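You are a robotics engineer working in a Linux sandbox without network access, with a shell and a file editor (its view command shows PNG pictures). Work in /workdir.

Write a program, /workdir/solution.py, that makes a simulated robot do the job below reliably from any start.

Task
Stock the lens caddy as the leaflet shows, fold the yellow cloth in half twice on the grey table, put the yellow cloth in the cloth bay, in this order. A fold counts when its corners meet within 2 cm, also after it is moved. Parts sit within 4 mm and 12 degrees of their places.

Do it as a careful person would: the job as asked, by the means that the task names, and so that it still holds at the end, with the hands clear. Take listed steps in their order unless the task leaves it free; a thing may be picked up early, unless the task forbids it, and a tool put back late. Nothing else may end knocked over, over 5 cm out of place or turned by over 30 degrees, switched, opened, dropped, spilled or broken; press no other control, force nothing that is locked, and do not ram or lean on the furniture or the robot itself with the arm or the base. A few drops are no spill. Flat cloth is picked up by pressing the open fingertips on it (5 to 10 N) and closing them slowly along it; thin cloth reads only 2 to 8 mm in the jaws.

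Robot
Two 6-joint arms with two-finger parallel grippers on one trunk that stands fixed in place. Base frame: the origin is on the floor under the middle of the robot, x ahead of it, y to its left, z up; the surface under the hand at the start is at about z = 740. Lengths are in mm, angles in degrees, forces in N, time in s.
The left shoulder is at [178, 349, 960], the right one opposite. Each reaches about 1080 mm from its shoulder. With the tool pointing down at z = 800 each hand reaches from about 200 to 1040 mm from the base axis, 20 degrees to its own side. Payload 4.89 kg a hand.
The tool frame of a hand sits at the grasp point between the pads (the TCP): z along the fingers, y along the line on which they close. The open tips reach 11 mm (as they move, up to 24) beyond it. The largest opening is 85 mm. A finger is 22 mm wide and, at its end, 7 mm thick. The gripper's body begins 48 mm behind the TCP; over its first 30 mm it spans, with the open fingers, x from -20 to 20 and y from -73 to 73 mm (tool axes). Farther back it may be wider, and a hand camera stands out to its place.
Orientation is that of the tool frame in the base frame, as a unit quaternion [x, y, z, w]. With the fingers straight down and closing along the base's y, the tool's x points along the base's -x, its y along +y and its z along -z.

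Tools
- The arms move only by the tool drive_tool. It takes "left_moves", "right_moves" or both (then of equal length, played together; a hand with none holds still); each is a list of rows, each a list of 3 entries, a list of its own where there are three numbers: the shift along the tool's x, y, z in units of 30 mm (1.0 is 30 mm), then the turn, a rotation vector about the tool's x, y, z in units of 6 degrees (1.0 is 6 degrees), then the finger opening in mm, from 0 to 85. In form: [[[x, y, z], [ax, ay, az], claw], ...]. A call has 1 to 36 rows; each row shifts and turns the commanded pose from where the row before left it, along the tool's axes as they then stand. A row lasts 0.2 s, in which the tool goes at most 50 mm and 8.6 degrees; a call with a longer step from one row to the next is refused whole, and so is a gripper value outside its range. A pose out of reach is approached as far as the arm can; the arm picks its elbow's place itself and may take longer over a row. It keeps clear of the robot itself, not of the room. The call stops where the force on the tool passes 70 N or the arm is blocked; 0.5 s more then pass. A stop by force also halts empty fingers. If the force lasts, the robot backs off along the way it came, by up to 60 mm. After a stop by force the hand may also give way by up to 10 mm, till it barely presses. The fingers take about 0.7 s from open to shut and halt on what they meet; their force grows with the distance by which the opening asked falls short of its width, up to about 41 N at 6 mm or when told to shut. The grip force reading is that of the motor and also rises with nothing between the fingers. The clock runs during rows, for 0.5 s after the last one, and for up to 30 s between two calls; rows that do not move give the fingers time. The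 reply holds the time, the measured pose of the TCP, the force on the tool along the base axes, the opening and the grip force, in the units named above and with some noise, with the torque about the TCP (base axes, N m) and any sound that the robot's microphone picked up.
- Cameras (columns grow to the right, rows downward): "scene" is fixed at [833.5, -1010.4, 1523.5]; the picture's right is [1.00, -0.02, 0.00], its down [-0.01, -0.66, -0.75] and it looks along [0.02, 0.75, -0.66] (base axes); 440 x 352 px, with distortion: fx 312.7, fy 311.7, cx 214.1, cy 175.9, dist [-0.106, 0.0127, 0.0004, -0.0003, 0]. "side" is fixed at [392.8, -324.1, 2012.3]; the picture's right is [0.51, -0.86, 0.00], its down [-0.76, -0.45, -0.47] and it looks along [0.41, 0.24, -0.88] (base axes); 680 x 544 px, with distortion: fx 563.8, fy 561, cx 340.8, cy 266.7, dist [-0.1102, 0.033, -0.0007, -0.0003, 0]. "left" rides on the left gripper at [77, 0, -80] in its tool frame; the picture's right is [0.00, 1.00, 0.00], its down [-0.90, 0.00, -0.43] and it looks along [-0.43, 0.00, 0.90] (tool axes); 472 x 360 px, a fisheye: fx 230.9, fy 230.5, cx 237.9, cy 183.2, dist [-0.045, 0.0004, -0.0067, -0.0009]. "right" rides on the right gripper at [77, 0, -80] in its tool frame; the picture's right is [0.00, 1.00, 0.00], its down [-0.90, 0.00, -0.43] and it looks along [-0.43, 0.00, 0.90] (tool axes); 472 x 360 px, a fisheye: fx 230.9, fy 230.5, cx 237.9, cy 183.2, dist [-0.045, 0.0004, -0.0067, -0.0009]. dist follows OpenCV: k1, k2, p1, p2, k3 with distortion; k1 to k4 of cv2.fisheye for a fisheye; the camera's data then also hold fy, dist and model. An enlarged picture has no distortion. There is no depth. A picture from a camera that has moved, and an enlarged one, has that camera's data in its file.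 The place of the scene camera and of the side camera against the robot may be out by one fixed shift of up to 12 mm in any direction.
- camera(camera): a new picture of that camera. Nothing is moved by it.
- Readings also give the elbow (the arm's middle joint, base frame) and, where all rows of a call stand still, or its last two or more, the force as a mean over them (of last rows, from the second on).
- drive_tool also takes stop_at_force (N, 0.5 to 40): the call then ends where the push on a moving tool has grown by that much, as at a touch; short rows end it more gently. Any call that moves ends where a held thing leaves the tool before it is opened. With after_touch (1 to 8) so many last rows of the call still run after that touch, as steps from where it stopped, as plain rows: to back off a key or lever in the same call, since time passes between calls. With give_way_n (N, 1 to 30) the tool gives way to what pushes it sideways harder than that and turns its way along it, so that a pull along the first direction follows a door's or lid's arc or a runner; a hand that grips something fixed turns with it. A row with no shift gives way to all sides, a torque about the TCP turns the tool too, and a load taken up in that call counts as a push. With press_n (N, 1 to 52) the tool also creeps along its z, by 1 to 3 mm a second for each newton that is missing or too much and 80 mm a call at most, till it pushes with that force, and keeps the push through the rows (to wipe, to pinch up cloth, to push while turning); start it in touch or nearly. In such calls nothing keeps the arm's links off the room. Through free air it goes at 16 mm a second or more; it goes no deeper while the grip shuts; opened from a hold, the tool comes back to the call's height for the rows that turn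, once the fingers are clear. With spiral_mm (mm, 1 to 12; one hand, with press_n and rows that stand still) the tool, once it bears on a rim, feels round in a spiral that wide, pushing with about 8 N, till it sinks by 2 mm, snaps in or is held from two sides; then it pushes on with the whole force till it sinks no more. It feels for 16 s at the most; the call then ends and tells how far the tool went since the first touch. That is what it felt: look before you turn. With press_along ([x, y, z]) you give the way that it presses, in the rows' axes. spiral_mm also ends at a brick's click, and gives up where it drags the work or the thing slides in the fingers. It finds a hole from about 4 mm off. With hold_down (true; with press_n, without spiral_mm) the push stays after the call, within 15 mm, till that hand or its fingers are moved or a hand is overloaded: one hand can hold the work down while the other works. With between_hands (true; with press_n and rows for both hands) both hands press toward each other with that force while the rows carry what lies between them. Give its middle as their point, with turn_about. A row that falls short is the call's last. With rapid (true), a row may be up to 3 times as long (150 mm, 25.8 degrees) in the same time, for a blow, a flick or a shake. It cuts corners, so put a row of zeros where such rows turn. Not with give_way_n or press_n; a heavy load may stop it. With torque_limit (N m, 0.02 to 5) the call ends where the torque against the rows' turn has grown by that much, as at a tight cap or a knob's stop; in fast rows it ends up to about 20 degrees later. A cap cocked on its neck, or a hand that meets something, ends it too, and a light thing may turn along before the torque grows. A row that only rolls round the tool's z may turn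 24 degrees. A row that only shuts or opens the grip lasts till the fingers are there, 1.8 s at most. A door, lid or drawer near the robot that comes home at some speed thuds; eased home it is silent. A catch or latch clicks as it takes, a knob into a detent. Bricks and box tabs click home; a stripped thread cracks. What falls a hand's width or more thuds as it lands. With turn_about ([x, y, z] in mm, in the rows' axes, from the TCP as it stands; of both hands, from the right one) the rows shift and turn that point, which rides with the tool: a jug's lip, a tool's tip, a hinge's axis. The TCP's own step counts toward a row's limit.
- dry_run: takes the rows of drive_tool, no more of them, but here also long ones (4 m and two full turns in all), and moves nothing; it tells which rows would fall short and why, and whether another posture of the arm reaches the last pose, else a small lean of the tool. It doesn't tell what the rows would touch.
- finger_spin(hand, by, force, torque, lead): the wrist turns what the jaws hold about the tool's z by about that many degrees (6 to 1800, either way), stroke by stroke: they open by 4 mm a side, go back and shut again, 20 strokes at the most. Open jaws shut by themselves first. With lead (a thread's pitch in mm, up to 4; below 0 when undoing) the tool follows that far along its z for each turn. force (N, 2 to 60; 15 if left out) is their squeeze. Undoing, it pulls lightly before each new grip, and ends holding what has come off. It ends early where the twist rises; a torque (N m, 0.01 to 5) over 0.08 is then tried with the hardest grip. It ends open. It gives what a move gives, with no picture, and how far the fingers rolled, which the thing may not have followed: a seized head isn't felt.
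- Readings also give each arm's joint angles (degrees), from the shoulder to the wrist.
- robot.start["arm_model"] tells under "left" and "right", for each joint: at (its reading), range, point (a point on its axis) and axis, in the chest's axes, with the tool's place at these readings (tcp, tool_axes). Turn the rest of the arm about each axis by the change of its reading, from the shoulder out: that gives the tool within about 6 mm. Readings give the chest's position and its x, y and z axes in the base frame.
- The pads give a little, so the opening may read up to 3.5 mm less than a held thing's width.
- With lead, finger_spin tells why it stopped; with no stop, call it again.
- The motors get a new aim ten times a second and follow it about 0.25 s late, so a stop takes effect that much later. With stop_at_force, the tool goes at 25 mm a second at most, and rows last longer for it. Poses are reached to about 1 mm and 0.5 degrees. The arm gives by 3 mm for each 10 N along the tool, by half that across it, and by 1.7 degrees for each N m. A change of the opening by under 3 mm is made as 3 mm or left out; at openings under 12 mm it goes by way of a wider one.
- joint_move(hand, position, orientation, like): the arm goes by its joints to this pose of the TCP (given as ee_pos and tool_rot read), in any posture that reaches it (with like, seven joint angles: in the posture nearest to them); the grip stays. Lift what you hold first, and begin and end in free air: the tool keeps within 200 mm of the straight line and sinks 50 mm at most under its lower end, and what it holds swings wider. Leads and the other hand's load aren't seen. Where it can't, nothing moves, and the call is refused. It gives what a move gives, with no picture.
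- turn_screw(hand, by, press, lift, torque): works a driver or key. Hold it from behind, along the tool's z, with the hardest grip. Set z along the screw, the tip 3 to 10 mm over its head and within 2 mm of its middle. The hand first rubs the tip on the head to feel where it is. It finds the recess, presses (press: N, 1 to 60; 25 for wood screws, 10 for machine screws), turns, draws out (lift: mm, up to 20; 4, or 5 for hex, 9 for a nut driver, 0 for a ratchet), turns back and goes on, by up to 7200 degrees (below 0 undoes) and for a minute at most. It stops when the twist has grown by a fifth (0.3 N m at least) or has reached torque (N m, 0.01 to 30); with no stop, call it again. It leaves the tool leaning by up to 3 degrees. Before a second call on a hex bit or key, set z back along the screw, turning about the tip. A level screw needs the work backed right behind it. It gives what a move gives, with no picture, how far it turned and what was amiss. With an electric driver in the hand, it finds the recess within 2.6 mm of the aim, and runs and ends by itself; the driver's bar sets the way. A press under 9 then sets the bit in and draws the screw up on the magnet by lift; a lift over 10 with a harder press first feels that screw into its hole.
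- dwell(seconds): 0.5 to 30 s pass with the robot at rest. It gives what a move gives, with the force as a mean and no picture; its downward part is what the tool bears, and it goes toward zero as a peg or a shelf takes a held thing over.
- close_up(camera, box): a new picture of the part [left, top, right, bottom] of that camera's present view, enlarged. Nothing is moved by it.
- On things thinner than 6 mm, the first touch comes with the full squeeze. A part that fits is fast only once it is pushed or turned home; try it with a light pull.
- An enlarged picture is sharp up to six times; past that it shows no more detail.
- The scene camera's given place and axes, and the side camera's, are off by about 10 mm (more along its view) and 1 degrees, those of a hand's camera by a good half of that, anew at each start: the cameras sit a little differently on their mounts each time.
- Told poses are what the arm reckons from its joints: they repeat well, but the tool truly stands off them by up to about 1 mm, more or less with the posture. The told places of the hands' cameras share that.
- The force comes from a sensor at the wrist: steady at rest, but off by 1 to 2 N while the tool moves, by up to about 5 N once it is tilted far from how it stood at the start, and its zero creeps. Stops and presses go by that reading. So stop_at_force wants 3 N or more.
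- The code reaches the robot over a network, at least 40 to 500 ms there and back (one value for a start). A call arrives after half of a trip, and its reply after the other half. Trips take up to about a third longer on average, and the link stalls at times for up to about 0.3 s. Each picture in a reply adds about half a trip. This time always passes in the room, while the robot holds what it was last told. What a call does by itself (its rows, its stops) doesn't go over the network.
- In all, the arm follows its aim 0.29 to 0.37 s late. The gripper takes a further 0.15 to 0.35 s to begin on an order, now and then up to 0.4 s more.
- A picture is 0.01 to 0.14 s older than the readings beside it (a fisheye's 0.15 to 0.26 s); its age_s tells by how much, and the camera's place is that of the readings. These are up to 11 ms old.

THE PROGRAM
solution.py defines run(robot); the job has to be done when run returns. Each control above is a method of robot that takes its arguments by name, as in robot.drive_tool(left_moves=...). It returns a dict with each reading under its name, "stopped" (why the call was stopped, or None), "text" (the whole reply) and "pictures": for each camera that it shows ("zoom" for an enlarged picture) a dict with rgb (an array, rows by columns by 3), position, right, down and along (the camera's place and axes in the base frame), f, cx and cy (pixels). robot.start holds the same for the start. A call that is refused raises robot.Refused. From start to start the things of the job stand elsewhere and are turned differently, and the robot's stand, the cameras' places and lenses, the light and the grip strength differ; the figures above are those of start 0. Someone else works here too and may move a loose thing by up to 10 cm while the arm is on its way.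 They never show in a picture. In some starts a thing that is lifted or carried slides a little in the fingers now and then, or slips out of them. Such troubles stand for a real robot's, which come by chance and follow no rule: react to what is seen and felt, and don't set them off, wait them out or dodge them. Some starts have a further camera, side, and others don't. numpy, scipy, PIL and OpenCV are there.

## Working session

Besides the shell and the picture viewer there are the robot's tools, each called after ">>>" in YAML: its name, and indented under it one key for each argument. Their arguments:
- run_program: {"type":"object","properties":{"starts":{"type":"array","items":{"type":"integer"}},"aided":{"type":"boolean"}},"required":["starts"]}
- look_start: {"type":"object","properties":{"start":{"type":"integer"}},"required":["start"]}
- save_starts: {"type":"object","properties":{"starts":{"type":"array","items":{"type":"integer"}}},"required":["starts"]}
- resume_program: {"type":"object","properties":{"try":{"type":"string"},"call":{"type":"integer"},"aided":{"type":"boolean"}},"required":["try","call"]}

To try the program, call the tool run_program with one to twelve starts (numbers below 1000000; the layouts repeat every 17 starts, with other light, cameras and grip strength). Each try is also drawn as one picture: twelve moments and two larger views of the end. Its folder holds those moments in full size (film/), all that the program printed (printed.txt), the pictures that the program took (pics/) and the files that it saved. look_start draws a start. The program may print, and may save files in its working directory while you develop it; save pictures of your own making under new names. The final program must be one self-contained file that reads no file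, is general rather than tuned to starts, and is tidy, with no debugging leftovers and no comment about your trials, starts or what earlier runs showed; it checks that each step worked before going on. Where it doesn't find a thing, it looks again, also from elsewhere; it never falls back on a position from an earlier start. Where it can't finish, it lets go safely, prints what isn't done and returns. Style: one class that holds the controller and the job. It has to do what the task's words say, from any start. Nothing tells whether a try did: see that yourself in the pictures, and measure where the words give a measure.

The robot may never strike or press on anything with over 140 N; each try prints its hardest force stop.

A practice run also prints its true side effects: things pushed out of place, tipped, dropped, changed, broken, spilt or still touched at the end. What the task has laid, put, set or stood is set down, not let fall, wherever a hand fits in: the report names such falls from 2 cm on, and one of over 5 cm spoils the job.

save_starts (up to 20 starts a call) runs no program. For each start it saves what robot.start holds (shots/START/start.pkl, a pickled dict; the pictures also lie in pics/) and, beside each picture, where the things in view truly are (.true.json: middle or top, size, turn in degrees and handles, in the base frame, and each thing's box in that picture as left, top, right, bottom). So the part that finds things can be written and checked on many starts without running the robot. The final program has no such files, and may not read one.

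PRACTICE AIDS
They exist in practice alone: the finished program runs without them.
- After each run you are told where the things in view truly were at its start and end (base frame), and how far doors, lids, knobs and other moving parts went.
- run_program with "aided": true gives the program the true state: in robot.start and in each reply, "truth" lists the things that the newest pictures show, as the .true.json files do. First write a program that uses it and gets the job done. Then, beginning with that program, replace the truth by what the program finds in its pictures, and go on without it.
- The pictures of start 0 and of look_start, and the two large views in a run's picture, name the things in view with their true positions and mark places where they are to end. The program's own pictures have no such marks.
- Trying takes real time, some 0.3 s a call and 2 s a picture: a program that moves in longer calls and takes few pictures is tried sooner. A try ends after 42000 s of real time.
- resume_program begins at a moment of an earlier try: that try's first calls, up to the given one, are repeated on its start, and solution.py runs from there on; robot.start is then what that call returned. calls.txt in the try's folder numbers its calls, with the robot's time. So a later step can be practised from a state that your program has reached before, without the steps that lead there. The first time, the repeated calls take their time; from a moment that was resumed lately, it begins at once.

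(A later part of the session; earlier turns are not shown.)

```bash
cd /workdir && cat src/45_spot* && cat ex_stock.py && cat build.sh
```

```text
    def surface(self, name, body):
        """Points all over a part."""
        heights, radii = np.array([point[:2] for point in PARTS[name]["profile"]], float).T
        angle = np.linspace(0, 2 * np.pi, 16, endpoint=False)
        ring = np.stack([np.cos(angle), np.sin(angle), 0 * angle], -1)
        heights = np.maximum.accumulate(heights) + 1e-3 * np.arange(len(heights))
        points = [np.interp(z, heights, radii) * ring + z * UP for z in np.linspace(0, self.height(name), 13)]
        return body[0] + body[1].apply(np.concatenate(points))

    def without(self, picture, names):
        """The picture with these parts marked as hiding what lies behind them."""
        clear = picture["open"].copy()
        for name in names:
            pixels = np.clip(self.project(picture, self.surface(name, self.parts[name])), -3000, 3000)
            hull = cv2.convexHull(pixels.astype(np.int32))
            cv2.fillConvexPoly(clear, hull, 0.0)
            cv2.polylines(clear, [hull], True, 0.0, 3)
        return dict(picture, open=clear)

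    def shows(self, picture, points):
        """Whether the points are in view, not far off and not behind the fingers."""
        points = np.atleast_2d(points)
        near = np.linalg.norm(points - picture["eye"], axis=-1) < 620
        return np.mean(near & (self.sample(picture["open"], self.project(picture, points)) > 0.99)) > 0.8

    def hints(self, name, pictures, level, count):
        """The places on a level over the table at which the pictures agree on a part's telling colour."""
        colour = PARTS[name]["mark"][0]
        grid = self.plane(self.table[0], self.table[1], 4.0, TABLE_Z + level)
        hint = self.share(pictures, [self.coloured(picture, colour) for picture in pictures], grid)[0]
        hint = ndimage.gaussian_filter(hint, 1.5) - 0.7 * ndimage.gaussian_filter(hint, 9.0)
        for other, body in self.parts.items():
            middle = body[0] + body[1].apply(self.height(other) / 2 * UP)
            hint[np.linalg.norm(grid[..., :2] - middle[:2], axis=-1) < PARTS[other]["hole"][2] + 8] = 0
        hint[grid[..., 1] < self.table[1][1] - 900] = 0
        peaks = (hint == ndimage.maximum_filter(hint, 7)) & (hint > 0.1)
        return grid[peaks][np.argsort(-hint[peaks])[:4 * count if colour == "speck" else count]]

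    def rate(self, name, pictures, bodies, span, pitch):
        """Shifts each guess at a part to where the pictures together fit it best; the best first, with scores."""
        shifts = self.plane((-span, -span), (span + 0.1, span + 0.1), pitch, 0).reshape(-1, 3)
        shape, found = self.part_shape(name), []
        for body in bodies:
            views = [picture for picture in pictures if self.shows(picture, body[0] + body[1].apply(30 * UP))]
            views = sorted(views, key=lambda picture: np.linalg.norm(picture["eye"] - body[0]))[:4]
            if views:
                scores = sum(self.sweep(picture, shape, body, shifts, pitch) for picture in views) / (len(views) + 0.4)
                found.append((scores.max(), (body[0] + shifts[scores.argmax()], body[1])))
        return sorted(found, key=lambda entry: -entry[0])

    def resting(self, name, mark, heading, tilt):
        """A part tilted towards a heading, with its mark over this place and its lowest point on the ground."""
        rotation = Rotation.from_euler("ZY", [heading, tilt], degrees=True)
        foot = mark - rotation.apply(PARTS[name]["mark"][1] * UP)
        points = self.surface(name, (foot, rotation))
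        lowest = points[points[:, 2].argmin()]
        return foot + (self.ground(mark if tilt % 90 == 0 else lowest) - lowest[2]) * UP, rotation

    def spot_part(self, name, pictures):
        """A part that stands upright, or None."""
        places = self.hints(name, pictures, PARTS[name]["mark"][1], 6)
        found = self.rate(name, pictures, [self.resting(name, place, 0, 0) for place in places], 12, 3.0)
        self.note("spot", name, [(round(float(s), 2), b[0].round().tolist()) for s, b in found[:3]])
        for score, body in found[:4]:
            body = body if score > 0.45 else score > 0.2 and self.inspect(name, body, 12)
            if body:
                return body
        return None

    def spot_fallen(self, name, pictures):
        """A part that lies, leans or stands on its head, or None."""
        radius = PARTS[name]["hole"][2]
        places = [*self.hints(name, pictures, radius + 3, 3), *self.hints(name, pictures, FOAM_TOP + radius, 2)]
        guesses = [self.resting(name, place, heading, 90) for place in places for heading in range(0, 360, 20)]
        guesses += [self.resting(name, place, 0, tilt) for place in places for tilt in (0, 180)]
        tried = []
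        for score, body in self.rate(name, pictures, guesses, 16, 4.0):
            mark = body[0] + body[1].apply(PARTS[name]["mark"][1] * UP)
            if len(tried) < 3 and score > 0.08 and all(np.linalg.norm(mark - other) > 50 for other in tried):
                tried.append(mark)
                self.note("fallen?", name, score, body[0], body[1].apply(UP))
                found = self.inspect_fallen(name, mark)
                if found:
                    return found
        return None

    def inspect_fallen(self, name, mark):
        """Looks from three sides at a part that may lie in any way near a place."""
        pictures = []
        for turn, lean in ((0, 0), (70, 22), (-70, 22)):
            if self.go_see(mark, 280, turn, lean):
                pictures.append(self.without(self.look(WORKER, mark + 105 * AROUND), set(self.parts) - {name}))
        ways = [(heading, 90) for heading in range(0, 360, 10)] + [(0, 0), (0, 180)]
        ways += [(heading, tilt) for tilt in (15, 32, 50, 65, 78, 102, 115, 130) for heading in range(0, 360, 20)]
        guesses = [self.resting(name, mark, *way) for way in ways]
        guesses += [(foot + lift * UP, rotation) for foot, rotation in guesses[:36] for lift in (-18, 10, 20)]
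        shape, fits = self.part_shape(name), []
        for _, body in self.rate(name, pictures, guesses, 16, 4.0)[:10]:
            for reach in (5.0, 3.0, 1.5, 1.0):
                matches = [self.match(picture, shape, body, reach) for picture in pictures]
                body, quality = self.solve(matches, body, [5, 5, 5, 8, 8, 0], body[1])
            fits += [(score * quality, body) for score, _ in self.rate(name, pictures, [body], 0, 1.5)]
        score, body = max(fits, key=lambda fit: fit[0], default=(0, None))
        for picture in pictures[:3] if body else ():
            self.note("fallen", name, score, body[0], body[1].apply(UP), picture=picture, shape=shape, body=body)
        return body if score > 0.22 else None

    def ground(self, place):
        """The height of what a thing at this place would stand on."""
        local = self.caddy[1].inv().apply(np.r_[place[:2], TABLE_Z] - self.caddy[0])
        if (np.abs(local[:2]) > CADDY_HALF).any():
            return TABLE_Z
        sunk = any(np.hypot(*(local[:2] - part["hole"][:2])) < part["hole"][2] / 2 for part in PARTS.values())
        return TABLE_Z + (CADDY_FLOOR if sunk or local[1] > BAY_MIDDLE[1] - BAY_HALF[1] else FOAM_TOP)

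    def fit_part(self, name, picture, body, span):
        """An upright part as a picture shows it within span of a place, or None."""
        shape = self.part_shape(name)
        nearer = [other for other, (place, _) in self.parts.items() if other != name
                  and np.linalg.norm(place - picture["eye"]) < np.linalg.norm(body[0] - picture["eye"])]
        picture = self.without(picture, nearer)
        body, score = self.search(picture, shape, body, span, 2.0)
        body, quality = self.align(picture, shape, body, [2, 2, 0, 0, 0, 0])
        self.note("fit", name, score, quality, body[0], picture=picture, shape=shape, body=body)
        return body if score > 0.27 and quality > 0.55 else None

    def go_see(self, point, distance, turn, lean):
        """Brings the working hand's camera to bear on a point; tells whether it could."""
        for more in range(0, 150, 25):
            pose = self.viewpoint(WORKER, point, distance + more, self.bearing(WORKER, point) + turn, lean)
            if pose is not None:
                return not self.travel(WORKER, pose, rest=2)
        return False

    def inspect(self, name, body, span):
        """Looks closely, from one side after another, for an upright part near a place."""
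        for turn in (0, 60, -60):
            if self.go_see(body[0] + 30 * UP, 250, turn, 25):
                found = self.fit_part(name, self.look(WORKER, self.around(name, body, span)), body, span)
                if found:
                    return found
        return None

    def around(self, name, body, span):
        """Points that bound a part wherever it is within span."""
        return (self.surface(name, body)[::4, None] + (span + 6) * AROUND).reshape(-1, 3)

    def overview(self):
        """Pictures of the end of the table that the caddy and the parts are on."""
        (front, _), (back, left) = self.table
        near, far = [[(x, left - y, lean) for y in (110, 370, 630)] for x, lean in ((front + 110, 0), (back - 150, 10))]
        return self.survey(WORKER, near + far[::-1])

    def find_caddy(self, pictures):
        """Finds the caddy anew, and with it the parts that it holds."""
        body = self.spot_caddy(pictures)
        if body is None:
            return False
        self.caddy = body
        if not self.mount[WORKER].any():
            return self.calibrate(WORKER)
        for turn in (0, 70, -70):
            if self.go_see(self.in_caddy(FOAM_MIDDLE), 330, turn, 0) and self.follow_caddy(self.look(WORKER), 16):
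                return True
        return False

    def follow_caddy(self, picture, span):
        """Brings the caddy's place up to date from a picture; tells whether the picture showed it."""
        if self.held:
            self.carried()
        body, quality = self.fit_caddy(self.without(picture, self.parts), span)
        self.note("caddy", quality, body[0], body[1].as_euler("ZYX", degrees=True)[0], picture=self.without(picture, self.parts), shape=self.caddy_shape, body=body)
        if quality < 0.55:
            return False
        self.caddy = body
        self.parts.update({name: (self.hole(name), Rotation.identity()) for name in self.stocked})
        return True

    def find_things(self):
        """Finds the caddy, the cloth and every loose part anew."""
        self.parts = {}
        for _ in range(3):
            pictures = self.overview()
            if self.find_caddy(pictures):
                break
        else:
            raise self.Unfinished("the caddy was not found")
        pictures = [self.mounted(picture, self.mount[WORKER]) for picture in pictures]
        grid = self.plane(self.table[0], self.table[1], 8.0, TABLE_Z + 20)
        yellow = self.share(pictures, [self.coloured(picture, "yellow") for picture in pictures], grid)[0]
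        self.heap = grid[ndimage.binary_opening(yellow > 0.5, iterations=2)]
        for spot in (self.spot_part, self.spot_fallen):
            for name in sorted(PARTS, key=lambda name: PARTS[name]["mark"][0] == "speck"):
                body = name not in self.parts and spot(name, pictures)
                if body:
                    self.parts[name] = body

def run(robot):
    j = Job(Counted(robot))
    try:
        pics = j.survey('right', [(560,-400,0),(820,-330,26)])
        j.park('right')
        pics += j.survey('left', [(560,30,0),(560,330,0),(840,330,26),(840,30,26)])
        j.table=j.spot_table(pics); j.note('table',j.table)
        j.find_things()
        rng=np.random.default_rng(int(j.caddy[0][0]))
        drop=list(rng.choice(list(PARTS),2,replace=False))
        for n in PARTS:
            if n in drop and j.pick(n):
                p=j.pose('left'); q=p.copy(); q[:2]+=(j.hole(n)-p[:3])[:2]*rng.choice([.2,.5,.9]); q[4]+=rng.choice([-12,12])
                j.go('left',q); j.jaws({'left':85.},8); j.held=None; j.note('DROPPED',n); j.parts.pop(n)
            j.note('RESULT',n,j.stock(n))
        j.park('left')
    except Job.Unfinished as e:
        j.note('UNFINISHED',e)
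#!/bin/bash
# dev build: ./build.sh main.py
cd /workdir; cat src/[0-9]*.py src/dev.py > lib.py; cat lib.py $1 > solution.py; python3 -m py_compile solution.py && date
```

```bash
cd /workdir && cat src/50_stock*
```

```text
    # ------------------------------------------------------- stocking the caddy

    def obstacles(self, name):
        """Points on the caddy and on every part but this one."""
        top = self.plane(-CADDY_HALF, CADDY_HALF + 1, 7.0, CADDY_TOP).reshape(-1, 3)
        wall = (CADDY_HALF - np.abs(top[:, :2])).min(1) < 5
        foam = top[top[:, 1] < BAY_MIDDLE[1] - BAY_HALF[1]] - (CADDY_TOP - FOAM_TOP) * UP
        parts = [self.surface(other, body) for other, body in self.parts.items() if other != name]
        return np.vstack([self.in_caddy(top[wall]), self.in_caddy(foam), self.heap, *parts])

    def grasp(self, name, foot, yaw, pitch):
        """The pose that has an upright part at this place between the pads."""
        height, width = PARTS[name]["hold"]
        pose = np.array([0, 0, 0, yaw, pitch, 0], float)
        lean = np.radians(abs(pitch))
        pinch = foot + (height + 10 * np.cos(lean) + 11 * np.sin(lean)) * UP
        pose[:3] = pinch - self.attitude(pose).apply((self.tip_length(width) - 10) * UP)
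        return pose

    def room(self, pose, opening, points):
        """The room round the working hand on its way down to a pose, up to 12 mm; below zero it can't go there."""
        way = [self.raised(pose, by) for by in (0, 15, 35, 60, 125)]
        if self.corners(pose, opening)[:, 2].min() < TABLE_Z + 1:
            return -1.0
        if not all(self.fits(WORKER, passed, 0, opening) for passed in way):
            return -1.0
        return min(12.0, *(self.gap(passed, opening, points) for passed in way[:4]))

    def roomiest(self, name, pose_at, opening):
        """Of the poses that a function gives for each yaw, the one with the most room, and that room."""
        place = pose_at(0)[:3]
        points = self.obstacles(name)
        points = points[np.linalg.norm(points[:, :2] - place[:2], axis=1) < 260]
        poses = {turn: pose_at(self.bearing(WORKER, place) + turn) for turn in range(-140, 141, 10)}
        rooms = {turn: self.room(pose, opening, points) - abs(turn) / 100 for turn, pose in poses.items()}
        turn = max(rooms, key=rooms.get)
        return rooms[turn], poses[turn]

    def plan(self, name):
        """The pose and opening with which to pick a part so that it can also be set into its hole."""
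        width, plans = PARTS[name]["hold"][1], []
        for pitch in (0, 10, -10, 20, -20, 30, 40):
            put = self.roomiest(name, lambda yaw: self.grasp(name, self.hole(name), yaw, pitch), width + RELEASE)[0]
            for spare in (18, 9):
                room, pose = self.roomiest(name, lambda yaw: self.grasp(name, self.parts[name][0], yaw, pitch), width + spare)
                if room > -0.9:
                    plans.append((min(room, put + 2, spare / 2) - abs(pitch) / 10, pose, width + spare))
            if plans and max(plan[0] for plan in plans) > 5:
                break
        self.note("plan", name, *max(plans, key=lambda plan: plan[0], default=[None]))
        return max(plans, key=lambda plan: plan[0])[1:] if plans else None

    def unmoved(self, picture):
        """Whether the loose parts in this picture still are where they were seen."""
        for name, body in self.parts.items():
            clear = self.without(picture, set(self.parts) - {name})
            if name not in self.stocked and self.shows(clear, self.surface(name, body)):
                if self.search(picture, self.part_shape(name), body, 8, 2.0)[1] < 0.2:
                    self.note("moved", name, picture=picture, shape=self.part_shape(name), body=body)
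                    return False
        return True

    def pick(self, name):
        """Takes an upright part up; tells whether it is in the hand."""
        found = self.inspect(name, self.parts[name], 14)
        if found is None or not self.unmoved(self.look(WORKER)):
            return False
        self.parts[name] = found
        plan = self.plan(name)
        if plan is None:
            return False
        pose, self.opening[WORKER] = plan
        height = PARTS[name]["hold"][0]
        if self.travel(WORKER, self.raised(pose, CARRY - height), pose[2] + CARRY, rest=2):
            return False
        for rise in (self.height(name) + 8 - height, 0):
            found = self.fit_part(name, self.look(WORKER, self.around(name, self.parts[name], 8)), self.parts[name], 8)
            if found is not None:
                self.parts[name] = found
                pose = self.grasp(name, found[0], *pose[3:5])
            if found is None or self.lower(self.raised(pose, rise)) > 2:
                self.go(WORKER, self.raised(pose, CARRY))
                return False
        return self.take(name)

    def lower(self, pose, step=5.0):
        """Brings the working hand over a pose and down to it till it touches; returns the height left."""
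        over = np.r_[pose[:2], self.pose(WORKER)[2], pose[3:]]
        self.go(WORKER, over, pose, step=step, rest=2, stop_at_force=6)
        return self.pose(WORKER)[2] - pose[2]

    def take(self, name):
        """Shuts the fingers on a part and lifts it; tells whether it came along."""
        self.jaws({WORKER: PARTS[name]["hold"][1] - SQUEEZE}, 5)
        self.note("grip", name, self.width(WORKER), self.now[WORKER + "_grip_force"], self.now[WORKER + "_force"])
        here, (foot, rotation) = self.pose(WORKER), self.parts[name]
        back = self.attitude(here).inv()
        axis = self.unit(back.apply(rotation.apply(UP)) * [1, 0, 1])
        swing = Rotation.from_euler("y", np.arctan2(axis[0], axis[2]))
        self.held, self.in_hand = name, (back.apply(foot - here[:3]) * [1, 0, 1], swing)
        if self.holds():
            self.go(WORKER, self.raised(here, 10), step=5.0)
        if self.holds():
            self.go(WORKER, self.raised(here, TABLE_Z + CARRY - min(foot[2], here[2])), step=25.0, rest=2)
        return self.holds()

    def holds(self):
        """Whether the jaws still stand on the part. If they don't, the hand is opened and drawn up."""
        if self.held and "left the tool" in (self.now["stopped"] or ""):
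            self.jaws({WORKER: self.opening[WORKER]}, 4)
        if self.held and not self.opening[WORKER] + 1.0 < self.width(WORKER) < PARTS[self.held]["hold"][1] + 7:
            self.note("LOST", self.held, self.width(WORKER), self.pose(WORKER))
            self.let_go()
        return self.held is not None

    def let_go(self):
        """Opens the fingers a little and draws them straight up."""
        self.jaws({WORKER: max(PARTS[self.held]["hold"][1], self.width(WORKER)) + RELEASE}, 4)
        self.held = None
        here = self.pose(WORKER)
        self.go(WORKER, self.raised(here, max(0.0, TABLE_Z + 165 - here[2])), step=25.0, rest=2)

    def carried(self):
        """The held part as it stands in the room now."""
        pose = self.pose(WORKER)
        rotation = self.attitude(pose)
        self.parts[self.held] = pose[:3] + rotation.apply(self.in_hand[0]), rotation * self.in_hand[1]
        return self.parts[self.held]

    def fit_held(self, picture):
        """Sees how far the part has slid in the fingers; tells whether it could be made out."""
        name = self.held
        pose, outline = self.pose(WORKER), self.part_shape(name)
        rotation = self.attitude(pose)
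        pinch, (foot, upright) = pose[:3] + rotation.apply(12 * UP), self.carried()
        squash = max(0.0, 1 - (self.width(WORKER) + 1.2) / PARTS[name]["hold"][1])
        across = upright.inv().apply(rotation.apply([0, 1, 0]))

        def shape(picture, body):
            points, tangents, _ = outline(picture, body)
            points = points - squash * np.outer(points @ across, across)
            telling = np.abs(tangents @ across) > 0.6
            telling |= np.arange(len(points)) % 4 == 0
            return points[telling], tangents[telling], {}

        slides = self.plane((-8, -8), (8.1, 18), 1.0, 0)[..., [0, 2, 1]]
        fits = []
        for tilt in (0, -6, 6, -12, 12, -18, 18):
            swing = Rotation.from_rotvec(rotation.apply([0, tilt, 0]), degrees=True)
            start = pinch + swing.apply(foot - pinch), swing * upright
            scores = self.sweep(picture, shape, start, rotation.apply(slides.reshape(-1, 3)), 1.0)
            scores = scores.reshape(slides.shape[:2])
            peaks = scores == ndimage.maximum_filter(scores, 4)
            for slide in slides[peaks][np.argsort(-scores[peaks])[:1 if tilt else 4]]:
                body = start[0] + rotation.apply(slide), start[1]
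                body, quality = self.align(picture, shape, body, [0.5, 0, 0.5, 0, 1 if tilt else 0, 0], (1.0,), rotation)
                score = self.sweep(picture, shape, body, np.zeros((1, 3)), 0.5)[0] + quality / 3
                fits.append((score - 0.004 * np.linalg.norm(slide) - (0.07 + 0.003 * abs(tilt) if tilt else 0), quality, tilt, body))
        score, quality, tilt, body = max(fits, key=lambda fit: fit[0])
        self.note("held", name, score, quality, rotation.inv().apply(body[0] - foot), tilt, self.width(WORKER), picture=picture, shape=shape, body=body)
        if score < 0.45:
            return False
        self.in_hand = rotation.inv().apply(body[0] - pose[:3]), rotation.inv() * body[1]
        self.carried()
        return True

    def placing(self, foot, yaw, tilt=0.0):
        """The pose at this yaw that has the held part's foot at a place, upright or at a tilt."""
        axis = self.in_hand[1].apply(UP)
        upright = np.degrees(np.arctan2(-axis[0], -axis[2]))
        pose = np.array([0, 0, 0, yaw, upright - np.sign(upright) * tilt, 0])
        pose[:3] = foot - self.attitude(pose).apply(self.in_hand[0])
        return pose

    def insert(self):
        """Sets the held part into its hole; tells whether it went home."""
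        name = self.held
        for _ in range(2):
            room, pose = self.roomiest(name, lambda yaw: self.placing(self.hole(name), yaw), PARTS[name]["hold"][1] + RELEASE)
            pose = self.raised(pose, CARRY)
            if room < -0.9 or self.travel(WORKER, pose, pose[2], step=30.0, rest=2) or not self.holds():
                return False
            picture = self.look(WORKER)
            self.fit_held(picture)
            if self.follow_caddy(picture, 12):
                break
            self.find_things()
        else:
            return False
        for rise in (FOAM_TOP + 8, FOAM_TOP + 2):
            if self.lower(self.placing(self.hole(name) + rise * UP, pose[3])) > 2:
                self.go(WORKER, self.raised(self.pose(WORKER), 6), rest=2)
            if not self.holds():
                return False
            view = [self.around(name, self.carried(), 8), self.around(name, (self.hole(name), self.caddy[1]), 30)]
            picture = self.look(WORKER, np.vstack(view))
            self.fit_held(picture)
            if not self.follow_caddy(picture, 4) and not self.follow_caddy(self.look(WORKER), 8):
                return False
        home = self.placing(self.hole(name), pose[3])
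        self.settle(WORKER, self.raised(home, FOAM_TOP))
        left = self.lower(self.raised(home, -4), 2.0) - 4
        self.note("insert", name, self.pose(WORKER) - home, self.now[WORKER + "_force"])
        if left > 5 and self.holds():
            down = self.attitude(home).inv().apply(-UP).tolist()
            self.drive({WORKER: self.still(WORKER, 4)}, press_n=9, spiral_mm=4, press_along=down)
            self.note("spiral", self.pose(WORKER) - home)
        return self.holds() and self.pose(WORKER)[2] < home[2] + 7

    def seated(self, name, picture):
        """Whether a picture shows a part sitting upright at the bottom of its hole."""
        shape, home = self.part_shape(name), (self.hole(name), Rotation.identity())
        self.parts[name] = home
        nearer = [other for other in self.parts if other != name and self.height(other) > self.height(name) - 25]
        clear = self.without(picture, nearer)
        body, quality = self.align(clear, shape, home, [1, 1, 2, 1, 1, 0])
        score = self.sweep(clear, shape, body, np.zeros((1, 3)), 1.5)[0]
        top = self.height(name) * UP
        miss = body[0] + body[1].apply(top) - home[0] - top
        self.note("seated", name, score, quality, miss, self.tilt(body), picture=picture, shape=shape, body=body)
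        return quality > 0.55 and score > 0.25 and np.hypot(*miss[:2]) < 5.5 and miss[2] < 8 and self.tilt(body) < 8

    def check_seat(self, name):
        """Looks, from one side after another, whether a part sits in its hole, and keeps the count."""
        home = self.hole(name), self.caddy[1]
        self.stocked.discard(name)
        for turn in (0, 90, -90):
            if self.go_see(home[0] + 40 * UP, 240, turn, 15) and self.seated(name, self.look(WORKER, self.around(name, home, 15))):
                self.stocked.add(name)
                return True
        return False

    def set_down(self):
        """Stands the held part on a free place of the table, or lays it there if it can't be turned so far."""
        name, here = self.held, self.pose(WORKER)
        self.go(WORKER, self.raised(here, max(0.0, TRAVEL_Z - here[2])), step=25.0, rest=2)
        if not self.holds():
            return
        self.fit_held(self.look(WORKER))
        tilt, radius = (0, 0) if abs(self.placing(here[:3], 0)[4]) < 72 else (90, PARTS[name]["hole"][2] - 1)
        places = self.plane(self.table[1] - [np.ptp(self.table[:, 0]) - 70, 680], self.table[1] - 70, 20.0, TABLE_Z).reshape(-1, 3)
        free = np.linalg.norm(places[:, None, :2] - self.obstacles(name)[::3, :2], axis=-1).min(1)
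        free *= [self.ground(place) == TABLE_Z for place in places]
        order = np.argsort(np.linalg.norm(places - here[:3], axis=1) / 20 - np.minimum(free, 85))
        options = [self.roomiest(name, lambda yaw: self.placing(place + radius * UP, yaw, tilt), PARTS[name]["hold"][1] + RELEASE)
                   for place in places[order[:24:3]]]
        pose = max(options, key=lambda option: min(option[0], 8))[1]
        self.travel(WORKER, self.raised(pose, CARRY), step=25.0, rest=2)
        if self.holds():
            self.fit_held(self.look(WORKER))
            pose = self.placing(self.carried()[0] * [1, 1, 0] + (TABLE_Z + radius) * UP, pose[3], tilt)
            self.lower(self.raised(pose, 12))
            self.lower(self.raised(pose, -12), 2.0)
        if self.holds():
            self.note("set down", name, self.carried()[0], self.tilt(self.carried()), self.pose(WORKER))
            self.let_go()

    def take_fallen(self, name):
        """Takes a fallen part up in a way that lets the hand turn it upright; tells whether it is held."""
        body, (height, width) = self.parts[name], PARTS[name]["hold"]
        axis, points, plans = body[1].apply(UP), self.obstacles(name), []
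        floor = self.surface(name, body)[:, 2].min() + 2.5
        for yaw in self.wrap(self.heading(axis) + np.arange(0, 360, 30), self.bearing(WORKER, body[0])):
            ahead, aside, up = self.turn(-yaw).apply(axis)
            swing = np.degrees(np.arctan2(ahead, up))
            swing -= 90 * np.sign(swing) * (abs(swing) > 125)
            for pitch, along, spare in product(range(-60, 61, 10), (8, 0, 16), (22, 12)):
                if abs(aside) < 0.1 and -66 < pitch + swing < 52:
                    pose = np.array([0, 0, 0, yaw, pitch, 0], float)
                    pose[:3] = body[0] + (height + along) * axis - self.attitude(pose).apply((self.tip_length(width) - 10) * UP)
                    lift = max(0.0, floor - self.corners(pose, width)[:32, 2].min())
                    room = self.room(self.raised(pose, lift), width + spare, points)
                    ease = min(room, spare / 2) - max(abs(pitch), abs(pitch + swing)) / 10 - abs(along - 8) / 8
                    plans += [(ease, self.raised(pose, lift), width + spare)] if room >= 0 else []
        self.note("fallen plan", name, *max(plans, key=lambda plan: plan[0], default=[None]))
        if not plans:
            return False
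        _, pose, self.opening[WORKER] = max(plans, key=lambda plan: plan[0])
        if self.travel(WORKER, self.raised(pose, CARRY)) or self.lower(pose) > 4:
            self.go(WORKER, self.raised(pose, CARRY))
            return False
        return self.take(name)

    def stock(self, name):
        """Puts one part into its hole; tells whether it sits there."""
        for attempt in range(7):
            if attempt or name not in self.parts:
                self.opening[WORKER] = 85.0
                self.note("again", name, picture=self.look(WORKER))
                self.find_things()
            if name not in self.parts:
                if attempt > 1:
                    return False
            elif np.linalg.norm(self.parts[name][0] - self.hole(name)) < 6 and self.check_seat(name):
                return True
            elif self.tilt(self.parts[name]) > 8:
                self.take_fallen(name)
            elif self.pick(name) and self.insert():
                self.let_go()
                if self.check_seat(name):
                    return True
            if self.holds():
                self.set_down()
        return False
```

```bash
cd /workdir && cat dec.py dec2.py seq.py t24.py; python3 dec.py 041 8 25 7 11 12 9 3 6 13 24
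```

```text
# dec.py RUN starts : corner offsets stage by stage from the last flat state on
import re,sys,numpy as np
np.set_printoptions(linewidth=200)
for S in sys.argv[2:]:
    L=[l[13:].split(None,1)[1].strip() for l in open(f'/workdir/runs/{sys.argv[1]}_start{S}/log.txt') if len(l[13:].split())>1 and re.match(r'\s*\d+\s+[\d.]+ c',l)]
    st=[i for i,l in enumerate(L) if l.startswith('halve')]
    if not st: continue
    print('==',S); k=max(i for i in range(st[0]) if L[i].startswith('CL STATE')); fold=0
    for l in L[k:]:
        if l.startswith('pinched'): print('   grip',*re.findall(r'\] (\d+\.\d+)',l)); fold+=1
        if not l.startswith('CL'): continue
        tag=l[3:l.index('[')].strip(); q=np.array(eval(l[l.index('[['):l.index(']]')+2]),float); d=np.linalg.norm(q[:,None]-q,axis=-1)
        if d.max()<120: print('   %-10s max %2d'%(tag,d.max()),*['%s%s'%(n,(p-q.mean(0)).round().astype(int).tolist()) for n,p in zip('abcd',q)])
        elif np.sort(d.ravel())[7]<60:
            P=[(0,1),(3,2)] if d[0,1]<d[0,3] else [(0,3),(1,2)]
            print('   %-10s'%tag,*['%s%s %s'%('abcd'[a],'abcd'[b],(q[a]-q[b]).astype(int).tolist()) for a,b in P])
        elif tag.startswith('STATE'): print('   %-10s'%tag,q.astype(int).tolist())
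# dec2.py RUN starts : for each tent fold, the error implied by the state before / after the pinch, and the result
import re,sys,numpy as np
from devlib import *
j=job(0)
def lines(run,S): return [l[13:].split(None,1)[1].strip() for l in open(f'/workdir/runs/{run}_start{S}/log.txt') if len(l[13:].split())>1 and re.match(r'\s*\d+\s+[\d.]+ c',l)]
Q=lambda l:np.array(eval(l[l.index('[['):l.index(']]')+2]),float)
def folds(run,S):
    L=lines(run,S)
    for i in [i for i,l in enumerate(L) if l.startswith('halve')]:
        try:
            q0=Q([l for l in L[:i] if l.startswith('CL STATE')][-1]); rest=L[i:]
            p=next(l for l in rest if l.startswith('pinched')); G={h:(np.array(eval(a)),float(w)) for h,a,w in re.findall(r'(left|right) (\[\S*\]) \S* (\S+)',p)}
            q1=Q(next(l for l in rest if l.startswith('CL taken'))); q2=Q(next(l for l in rest if l.startswith('CL opened')))
        except StopIteration: continue
        T={h:(g[0][:3]+j.attitude(g[0]).apply([0,0,24.3]))[:2] for h,g in G.items()}
        y=j.unit(T['left']-T['right']); x=np.array([y[1],-y[0]]); m=(T['left']+T['right'])/2
        loc=lambda q:(q[:,:2]-m)@np.array([x,y]).T
        yield loc(q0),loc(q1),q2,[G[h][1] for h in HANDS],[G[h][0][4].round() for h in HANDS],np.linalg.norm(T['left']-T['right'])
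if __name__=='__main__':
  for n in (1,2):
    for S in sys.argv[2:]:
        for a,b,c,w,pitch,span in folds(sys.argv[1],S):
            if (span>150)!=(n==1): continue
            lo=a[:,0]>0; err=lambda q:np.array([-(q[lo,0].mean()+q[~lo,0].mean()),q[lo,1].mean()-q[~lo,1].mean()])
            print('fold',n,S.rjust(3),'before',err(a).round(),'taken',err(b).round(),'result',(c[lo].mean(0)-c[~lo].mean(0)).round(),'gather',(a[lo,0]-b[lo,0]).round(),(b[~lo,0]-a[~lo,0]).round(),w,pitch)
from devlib import *
import re,os
def load(f):
    d=pickle.load(open(f,'rb')); j=job(0)
    p=d['p']; p=p[0] if isinstance(p,list) else p; eye,axes=p['eye'],p['axes']; p=redevelop(j,p); p['eye'],p['axes']=eye,axes
    return j,p,d['t']
def tiles(d,T=220,size=400,sel=None):
    log=open(d+'/log.txt').read(); out=[]
    fs=sorted(glob.glob(d+'/k*_cloth.pkl'))
    parts=re.split(r'CL (?:STATE|FOLD|CARRY)',log)[1:]
    for i,f in enumerate(fs):
        if sel and not sel(i,len(fs)): continue
        j,p,t=load(f); mid=np.r_[t['centre'][:2],742.]
        g=j.plane(mid-size/2,mid+size/2,size/T,742.); im=np.clip(j.sample(p['tone'],j.project(p,g))*175,0,255).astype(np.uint8).copy()
        P=lambda q:tuple(int(round(v)) for v in ((np.array(q[:2])-g[0,0,:2])*T/size)[::-1])
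        for k,q in enumerate(t['own_corners']): cv2.circle(im,P(q),2,(255,0,0),-1); cv2.putText(im,'abcd'[k],P(np.array(q)+[-3,3,0]),0,.4,(200,0,0),1,cv2.LINE_AA)
        if i<len(parts):
            m=re.search(r'pinched (.*)',parts[i])
            if m:
                for h,pose,w in re.findall(r'(left|right) (\[\S*\]) \S* (\S+)',m.group(1)):
                    pose=np.array(eval(pose)); R=j.attitude(pose)
                    for sg in (1,-1): cv2.line(im,P(pose[:3]+R.apply([11,sg*17,23])),P(pose[:3]+R.apply([-11,sg*17,23])),(0,0,255) if h=='left' else (0,130,0),2)
                    cv2.putText(im,w[:3],P(pose[:3]+[6,-14,0]),0,.38,(0,0,0),1,cv2.LINE_AA)
            m=re.search(r'stretched (\d+)',parts[i])
            if m: cv2.putText(im,'s'+m.group(1),(3,T-5),0,.45,(0,0,160),1,cv2.LINE_AA)
        cv2.putText(im,'%s.%d'%(d.split('start')[-1],i),(3,13),0,.45,(0,0,200),1,cv2.LINE_AA); out.append(im)
    return out
if __name__=='__main__':
    run,cols=sys.argv[1],int(sys.argv[2]); ims=[]
    for s in sys.argv[3:]:
        t=tiles(f'runs/{run}_start{s}')[:cols]; ims+=t+[t[0]*0]*(cols-len(t))
    grid(ims,cols)
from devlib import *
def ld(f):
    d=pickle.load(open(f,'rb')); j=job(0); ps=[]
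    for p in d['p']:
        eye,axes=p['eye'],p['axes']; p=redevelop(j,p); p['eye'],p['axes']=eye,axes; ps.append(p)
    return j,ps,d
def show(f,T=500,size=340):
    j,ps,d=ld(f); t=d['t']; q=np.array(t['own_corners'],float); mid=np.r_[t['centre'][:2],742.]
    g=j.plane(mid-size/2,mid+size/2,1.0,742.)
    H=j.relief(ps,g); g2=g+H[...,None]*UP
    im=np.mean([j.sample(p['tone'],j.project(p,g2)) for p in ps],0)
    m=j.cloth_mask(ps[0],j.project(ps[0],g),500)
    sh=im[...,:2].mean(-1); sh=ndimage.gaussian_filter(sh,.8); lo,hi=np.percentile(sh[m],[1,99.5]); a=np.clip((sh-lo)/(hi-lo),0,1)*255
    a=np.repeat(a[...,None],3,-1).astype(np.uint8); a[~m]=(60,60,120)
    b=cv2.applyColorMap(np.clip((H+2)/16*255,0,255).astype(np.uint8),cv2.COLORMAP_TURBO)[...,::-1].copy(); b[~m]=128
    out=[]
    for im in (a,b):
        im=cv2.resize(im,(T,T),interpolation=cv2.INTER_CUBIC)
        for k,c in enumerate(q):
            u=tuple(int(v) for v in ((c[:2]-g[0,0,:2])*T/size)[::-1]); cv2.circle(im,u,3,(255,0,0),-1); cv2.putText(im,'abcd'[k]+str(int(c[2]-740)),(u[0]+3,u[1]-3),0,.5,(255,0,0),1,cv2.LINE_AA)
        out.append(im)
    return out
if __name__=='__main__':
    ims=[]
    for a in sys.argv[3:]:
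        r,i=a.split(':'); ims+=show(sorted(glob.glob(f'runs/{r}/k*_cloth.pkl'))[int(i)],int(sys.argv[2]))
    grid(ims,int(sys.argv[1]))
== 8
   STATE s3   [[730, 82, 741], [481, 72, 741], [478, -180, 741], [732, -166, 741]]
   grip 2.00 6.20
   hang       ab [0, 11, -2] dc [19, 34, -8]
   placed     ab [4, 10, 0] dc [4, 10, 0]
   opened     ab [4, 10, 0] dc [5, 10, 0]
   STATE f1   ab [4, 10, 0] dc [5, 10, 0]
   grip 2.30 4.70
   taken      ab [3, 14, 0] dc [9, 3, -1]
   hang       max 16 a[-2, 1, -3] b[4, 8, 6] c[-2, -6, -1] d[0, -2, -3]
   placed     max 15 a[-8, 2, 0] b[-6, 3, 0] c[7, -3, 0] d[7, -3, 0]
   opened     max 15 a[-8, 1, 0] b[-7, 3, 0] c[7, -1, 0] d[7, -2, 0]
   STATE f2   max 15 a[-8, 1, 0] b[-7, 3, 0] c[7, -1, 0] d[7, -2, 0]
   grip 4.70
   taken      max 16 a[-9, 3, 0] b[0, 3, 2] c[6, -3, 0] d[4, -2, 0]
   hang       max 22 a[-2, 4, -5] b[-3, 4, 13] c[4, -6, -6] d[1, -2, -3]
   opened     max 20 a[-4, 6, -4] b[-3, 1, 8] c[12, -7, -2] d[-4, 1, -2]
   STATE bay  max 20 a[-4, 6, -4] b[-3, 1, 8] c[12, -7, -2] d[-4, 1, -2]
== 25
   STATE s2   [[755, 89, 745], [503, 77, 741], [502, -173, 742], [755, -163, 743]]
   grip 1.50 1.50
   hang       ab [12, 6, 3] dc [3, 4, 0]
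   placed     ab [9, 8, 0] dc [10, 5, -3]
   opened     ab [9, 8, 0] dc [10, 5, -3]
   STATE f1   ab [9, 8, 0] dc [10, 5, -3]
   grip 2.40 2.80
   taken      ab [11, 12, 0] dc [11, 4, -3]
   hang       max 23 a[2, 0, -12] b[-10, 10, 4] c[-2, -6, 4] d[10, -4, 4]
   placed     max 25 a[-14, 2, 0] b[-2, -10, 0] c[8, -4, 0] d[8, 13, 0]
   opened     max 25 a[-15, 1, 0] b[-1, -11, 0] c[8, -4, 0] d[8, 13, 0]
   STATE f2   max 25 a[-14, 1, 0] b[-1, -11, 0] c[8, -4, 0] d[8, 13, 0]
   grip 5.60
   taken      max 25 a[-14, 1, 0] b[-1, -10, 0] c[8, -4, 0] d[8, 13, 0]
   hang       max 26 a[3, 4, -16] b[-4, -7, 0] c[-1, -6, 8] d[1, 9, 8]
   opened     max 40 a[-19, 13, 0] b[-10, -5, 0] c[13, -12, 0] d[15, 3, 1]
   STATE bay  max 40 a[-19, 14, 0] b[-10, -6, 0] c[13, -12, 0] d[15, 4, 1]
== 11
   STATE s2   [[524, -232, 743], [527, -484, 746], [775, -497, 741], [775, -249, 743]]
   grip 3.70 1.60
   placed     ad [2, 12, 1] bc [-4, 11, 6]
   opened     ad [1, 11, 1] bc [-4, 11, 6]
   STATE f1   ad [1, 11, 1] bc [-4, 11, 6]
   grip 2.50 6.80
   taken      ad [-6, 3, 1] bc [-1, 13, 5]
   hang       max 36 a[-9, 21, 8] b[2, -10, 2] c[6, -6, -12] d[2, -4, 2]
   placed     max 15 a[-4, -3, 2] b[10, -1, 0] c[-4, 3, 0] d[-2, 1, 0]
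   opened     max 16 a[-5, -2, 2] b[11, -2, 0] c[-3, 4, 0] d[-2, 0, 0]
   STATE f2   max 16 a[-5, -2, 2] b[11, -2, 0] c[-4, 4, 0] d[-2, 0, 0]
   grip 4.70
   taken      max 15 a[-4, -2, 2] b[10, -2, -1] c[-4, 3, -1] d[-2, 1, -1]
   hang       max 24 a[-12, -2, 3] b[12, 0, -1] c[6, -2, -2] d[-4, 4, 0]
   opened     max 14 a[-5, 3, 2] b[8, -4, 0] c[-1, -3, 0] d[-1, 5, 0]
   STATE bay  max 13 a[-4, 2, 2] b[8, -4, 0] c[-2, -3, 0] d[-2, 5, 0]
== 12
   STATE s2   [[549, -210, 741], [584, -457, 744], [831, -435, 743], [796, -193, 748]]
   grip 2.40 3.10
   hang       ad [-24, 6, -2] bc [-5, 3, -2]
   placed     ad [-4, 8, 0] bc [-8, 6, 5]
   opened     ad [-4, 7, 0] bc [-8, 6, 5]
   STATE f1   ad [-4, 7, 0] bc [-8, 6, 5]
   grip 2.40 3.60
   taken      ad [-4, 5, 0] bc [-7, 7, 4]
   hang       max 39 a[-12, 18, 6] b[1, -15, 1] c[12, -10, -9] d[-2, 6, 2]
   placed     max 22 a[-1, -9, 0] b[4, 1, -1] c[-7, 13, 2] d[3, -4, 0]
   opened     max 19 a[-2, -7, 0] b[4, 0, -1] c[-6, 12, 2] d[3, -5, 0]
   STATE f2   max 19 a[-1, -7, 0] b[4, 0, -1] c[-6, 12, 2] d[3, -5, 0]
   grip 6.80
   taken      max 18 a[-2, -6, 0] b[5, 0, 0] c[-6, 12, 1] d[2, -4, 0]
   hang       max 35 a[-19, -3, 6] b[14, 1, -5] c[8, 2, -4] d[-2, 1, 2]
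   opened     max 11 a[0, -5, 1] b[6, 5, 0] c[-4, 1, 0] d[-3, 0, 0]
   STATE bay  max 10 a[1, -5, 1] b[6, 4, 0] c[-4, 1, 0] d[-3, -1, 0]
== 9
   STATE s2   [[847, -98, 743], [594, -105, 744], [611, -359, 741], [862, -349, 742]]
   grip 2.00 4.30
   hang       ab [6, 9, 10] dc [2, 5, -2]
   placed     ab [12, 1, -3] dc [12, 1, 0]
   opened     ab [11, 1, -3] dc [12, 1, 0]
   STATE f1   ab [11, 1, -3] dc [12, 1, 0]
   grip 2.60 2.00
   taken      ab [11, 5, -3] dc [14, -8, 0]
   hang       max 68 a[15, 18, -18] b[1, 12, -6] c[-23, -16, 28] d[6, -16, -4]
   placed     max 28 a[-11, -14, 0] b[8, 4, 0] c[3, 11, 1] d[1, -1, 0]
   opened     max 30 a[-12, -14, 0] b[8, 3, 0] c[4, 12, 0] d[0, -1, 0]
   STATE f2   max 30 a[-12, -14, 0] b[8, 3, 0] c[4, 12, 0] d[0, -1, 0]
   grip 2.30
   taken      max 43 a[-16, -16, 0] b[6, 2, 0] c[14, 16, 0] d[-4, -2, 0]
   hang       max 33 a[-1, -10, -14] b[3, 6, 0] c[1, 9, 13] d[-3, -4, 0]
   opened     max 40 a[-7, -22, 0] b[4, 8, 0] c[7, 16, 0] d[-3, -1, 0]
   STATE bay  max 40 a[-7, -22, 0] b[4, 8, 0] c[7, 16, 0] d[-3, -1, 0]
== 3
   STATE s3   [[831, -93, 752], [587, -98, 741], [573, -345, 743], [817, -344, 741]]
   grip 4.40 2.00
   hang       ab [14, 15, -10] dc [2, 8, -3]
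   placed     ab [6, 14, 0] dc [4, 8, 0]
   opened     ab [6, 14, 0] dc [3, 8, 0]
   STATE f1   ab [6, 14, 0] dc [3, 8, 0]
   grip 2.80 2.80
   taken      ab [4, 17, 0] dc [7, 2, 0]
   hang       max 24 a[5, 1, -7] b[1, 6, 15] c[-7, -4, 0] d[2, -4, -7]
   placed     max 14 a[-8, 1, 0] b[6, 1, 1] c[4, -4, 0] d[-4, 2, 0]
   opened     max 15 a[-8, 0, 0] b[6, 1, 1] c[7, -4, 0] d[-4, 2, 0]
   STATE f2   max 15 a[-8, 0, 0] b[6, 1, 1] c[7, -4, 0] d[-4, 2, 0]
   grip 2.40
   taken      max 16 a[-9, 0, 0] b[5, 1, 1] c[7, -4, 0] d[-4, 2, 0]
   hang       max 21 a[-3, 4, -4] b[0, 1, 13] c[4, -5, -7] d[-1, 1, -2]
   opened     max 21 a[-6, 2, -1] b[15, 0, 2] c[-6, -4, -1] d[-2, 2, 0]
   STATE bay  max 21 a[-6, 2, -1] b[15, 0, 2] c[-6, -4, -1] d[-2, 2, 0]
== 24
   STATE s3   [[461, -115, 743], [444, -352, 753], [687, -396, 745], [708, -150, 744]]
   grip 1.60 2.10
   hang       ad [-19, 10, 2] bc [-15, 22, -4]
   placed     ad [-1, 9, 2] bc [-12, 20, 13]
   opened     ad [-1, 8, 2] bc [-12, 20, 13]
   STATE f1   ad [-1, 8, 2] bc [-12, 20, 13]
   grip 2.30 3.90
   taken      ad [-1, 4, 3] bc [-9, 23, 14]
   hang       max 28 a[-1, 14, 5] b[-7, -14, 9] c[0, -2, -13] d[7, 2, 0]
   placed     max 17 a[-2, 3, 4] b[8, -9, -2] c[-6, -1, -2] d[0, 6, 0]
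   opened     max 17 a[-4, 2, 3] b[10, -8, -1] c[-4, 0, -1] d[-2, 6, 0]
   STATE f2   max 17 a[-3, 3, 4] b[9, -8, -2] c[-5, 0, -2] d[-2, 6, 0]
   grip 6.90
   taken      max 23 a[-5, 4, 2] b[14, -8, -1] c[-5, -1, -1] d[-5, 6, 0]
   hang       max 53 a[-13, -13, 10] b[27, 20, 0] c[-6, -3, -12] d[-7, -4, 2]
   opened     max 39 a[-3, -10, 2] b[21, 18, 0] c[-12, -3, 0] d[-7, -4, -1]
   STATE bay  max 39 a[-3, -10, 2] b[21, 18, 0] c[-12, -3, 0] d[-7, -4, -1]
```

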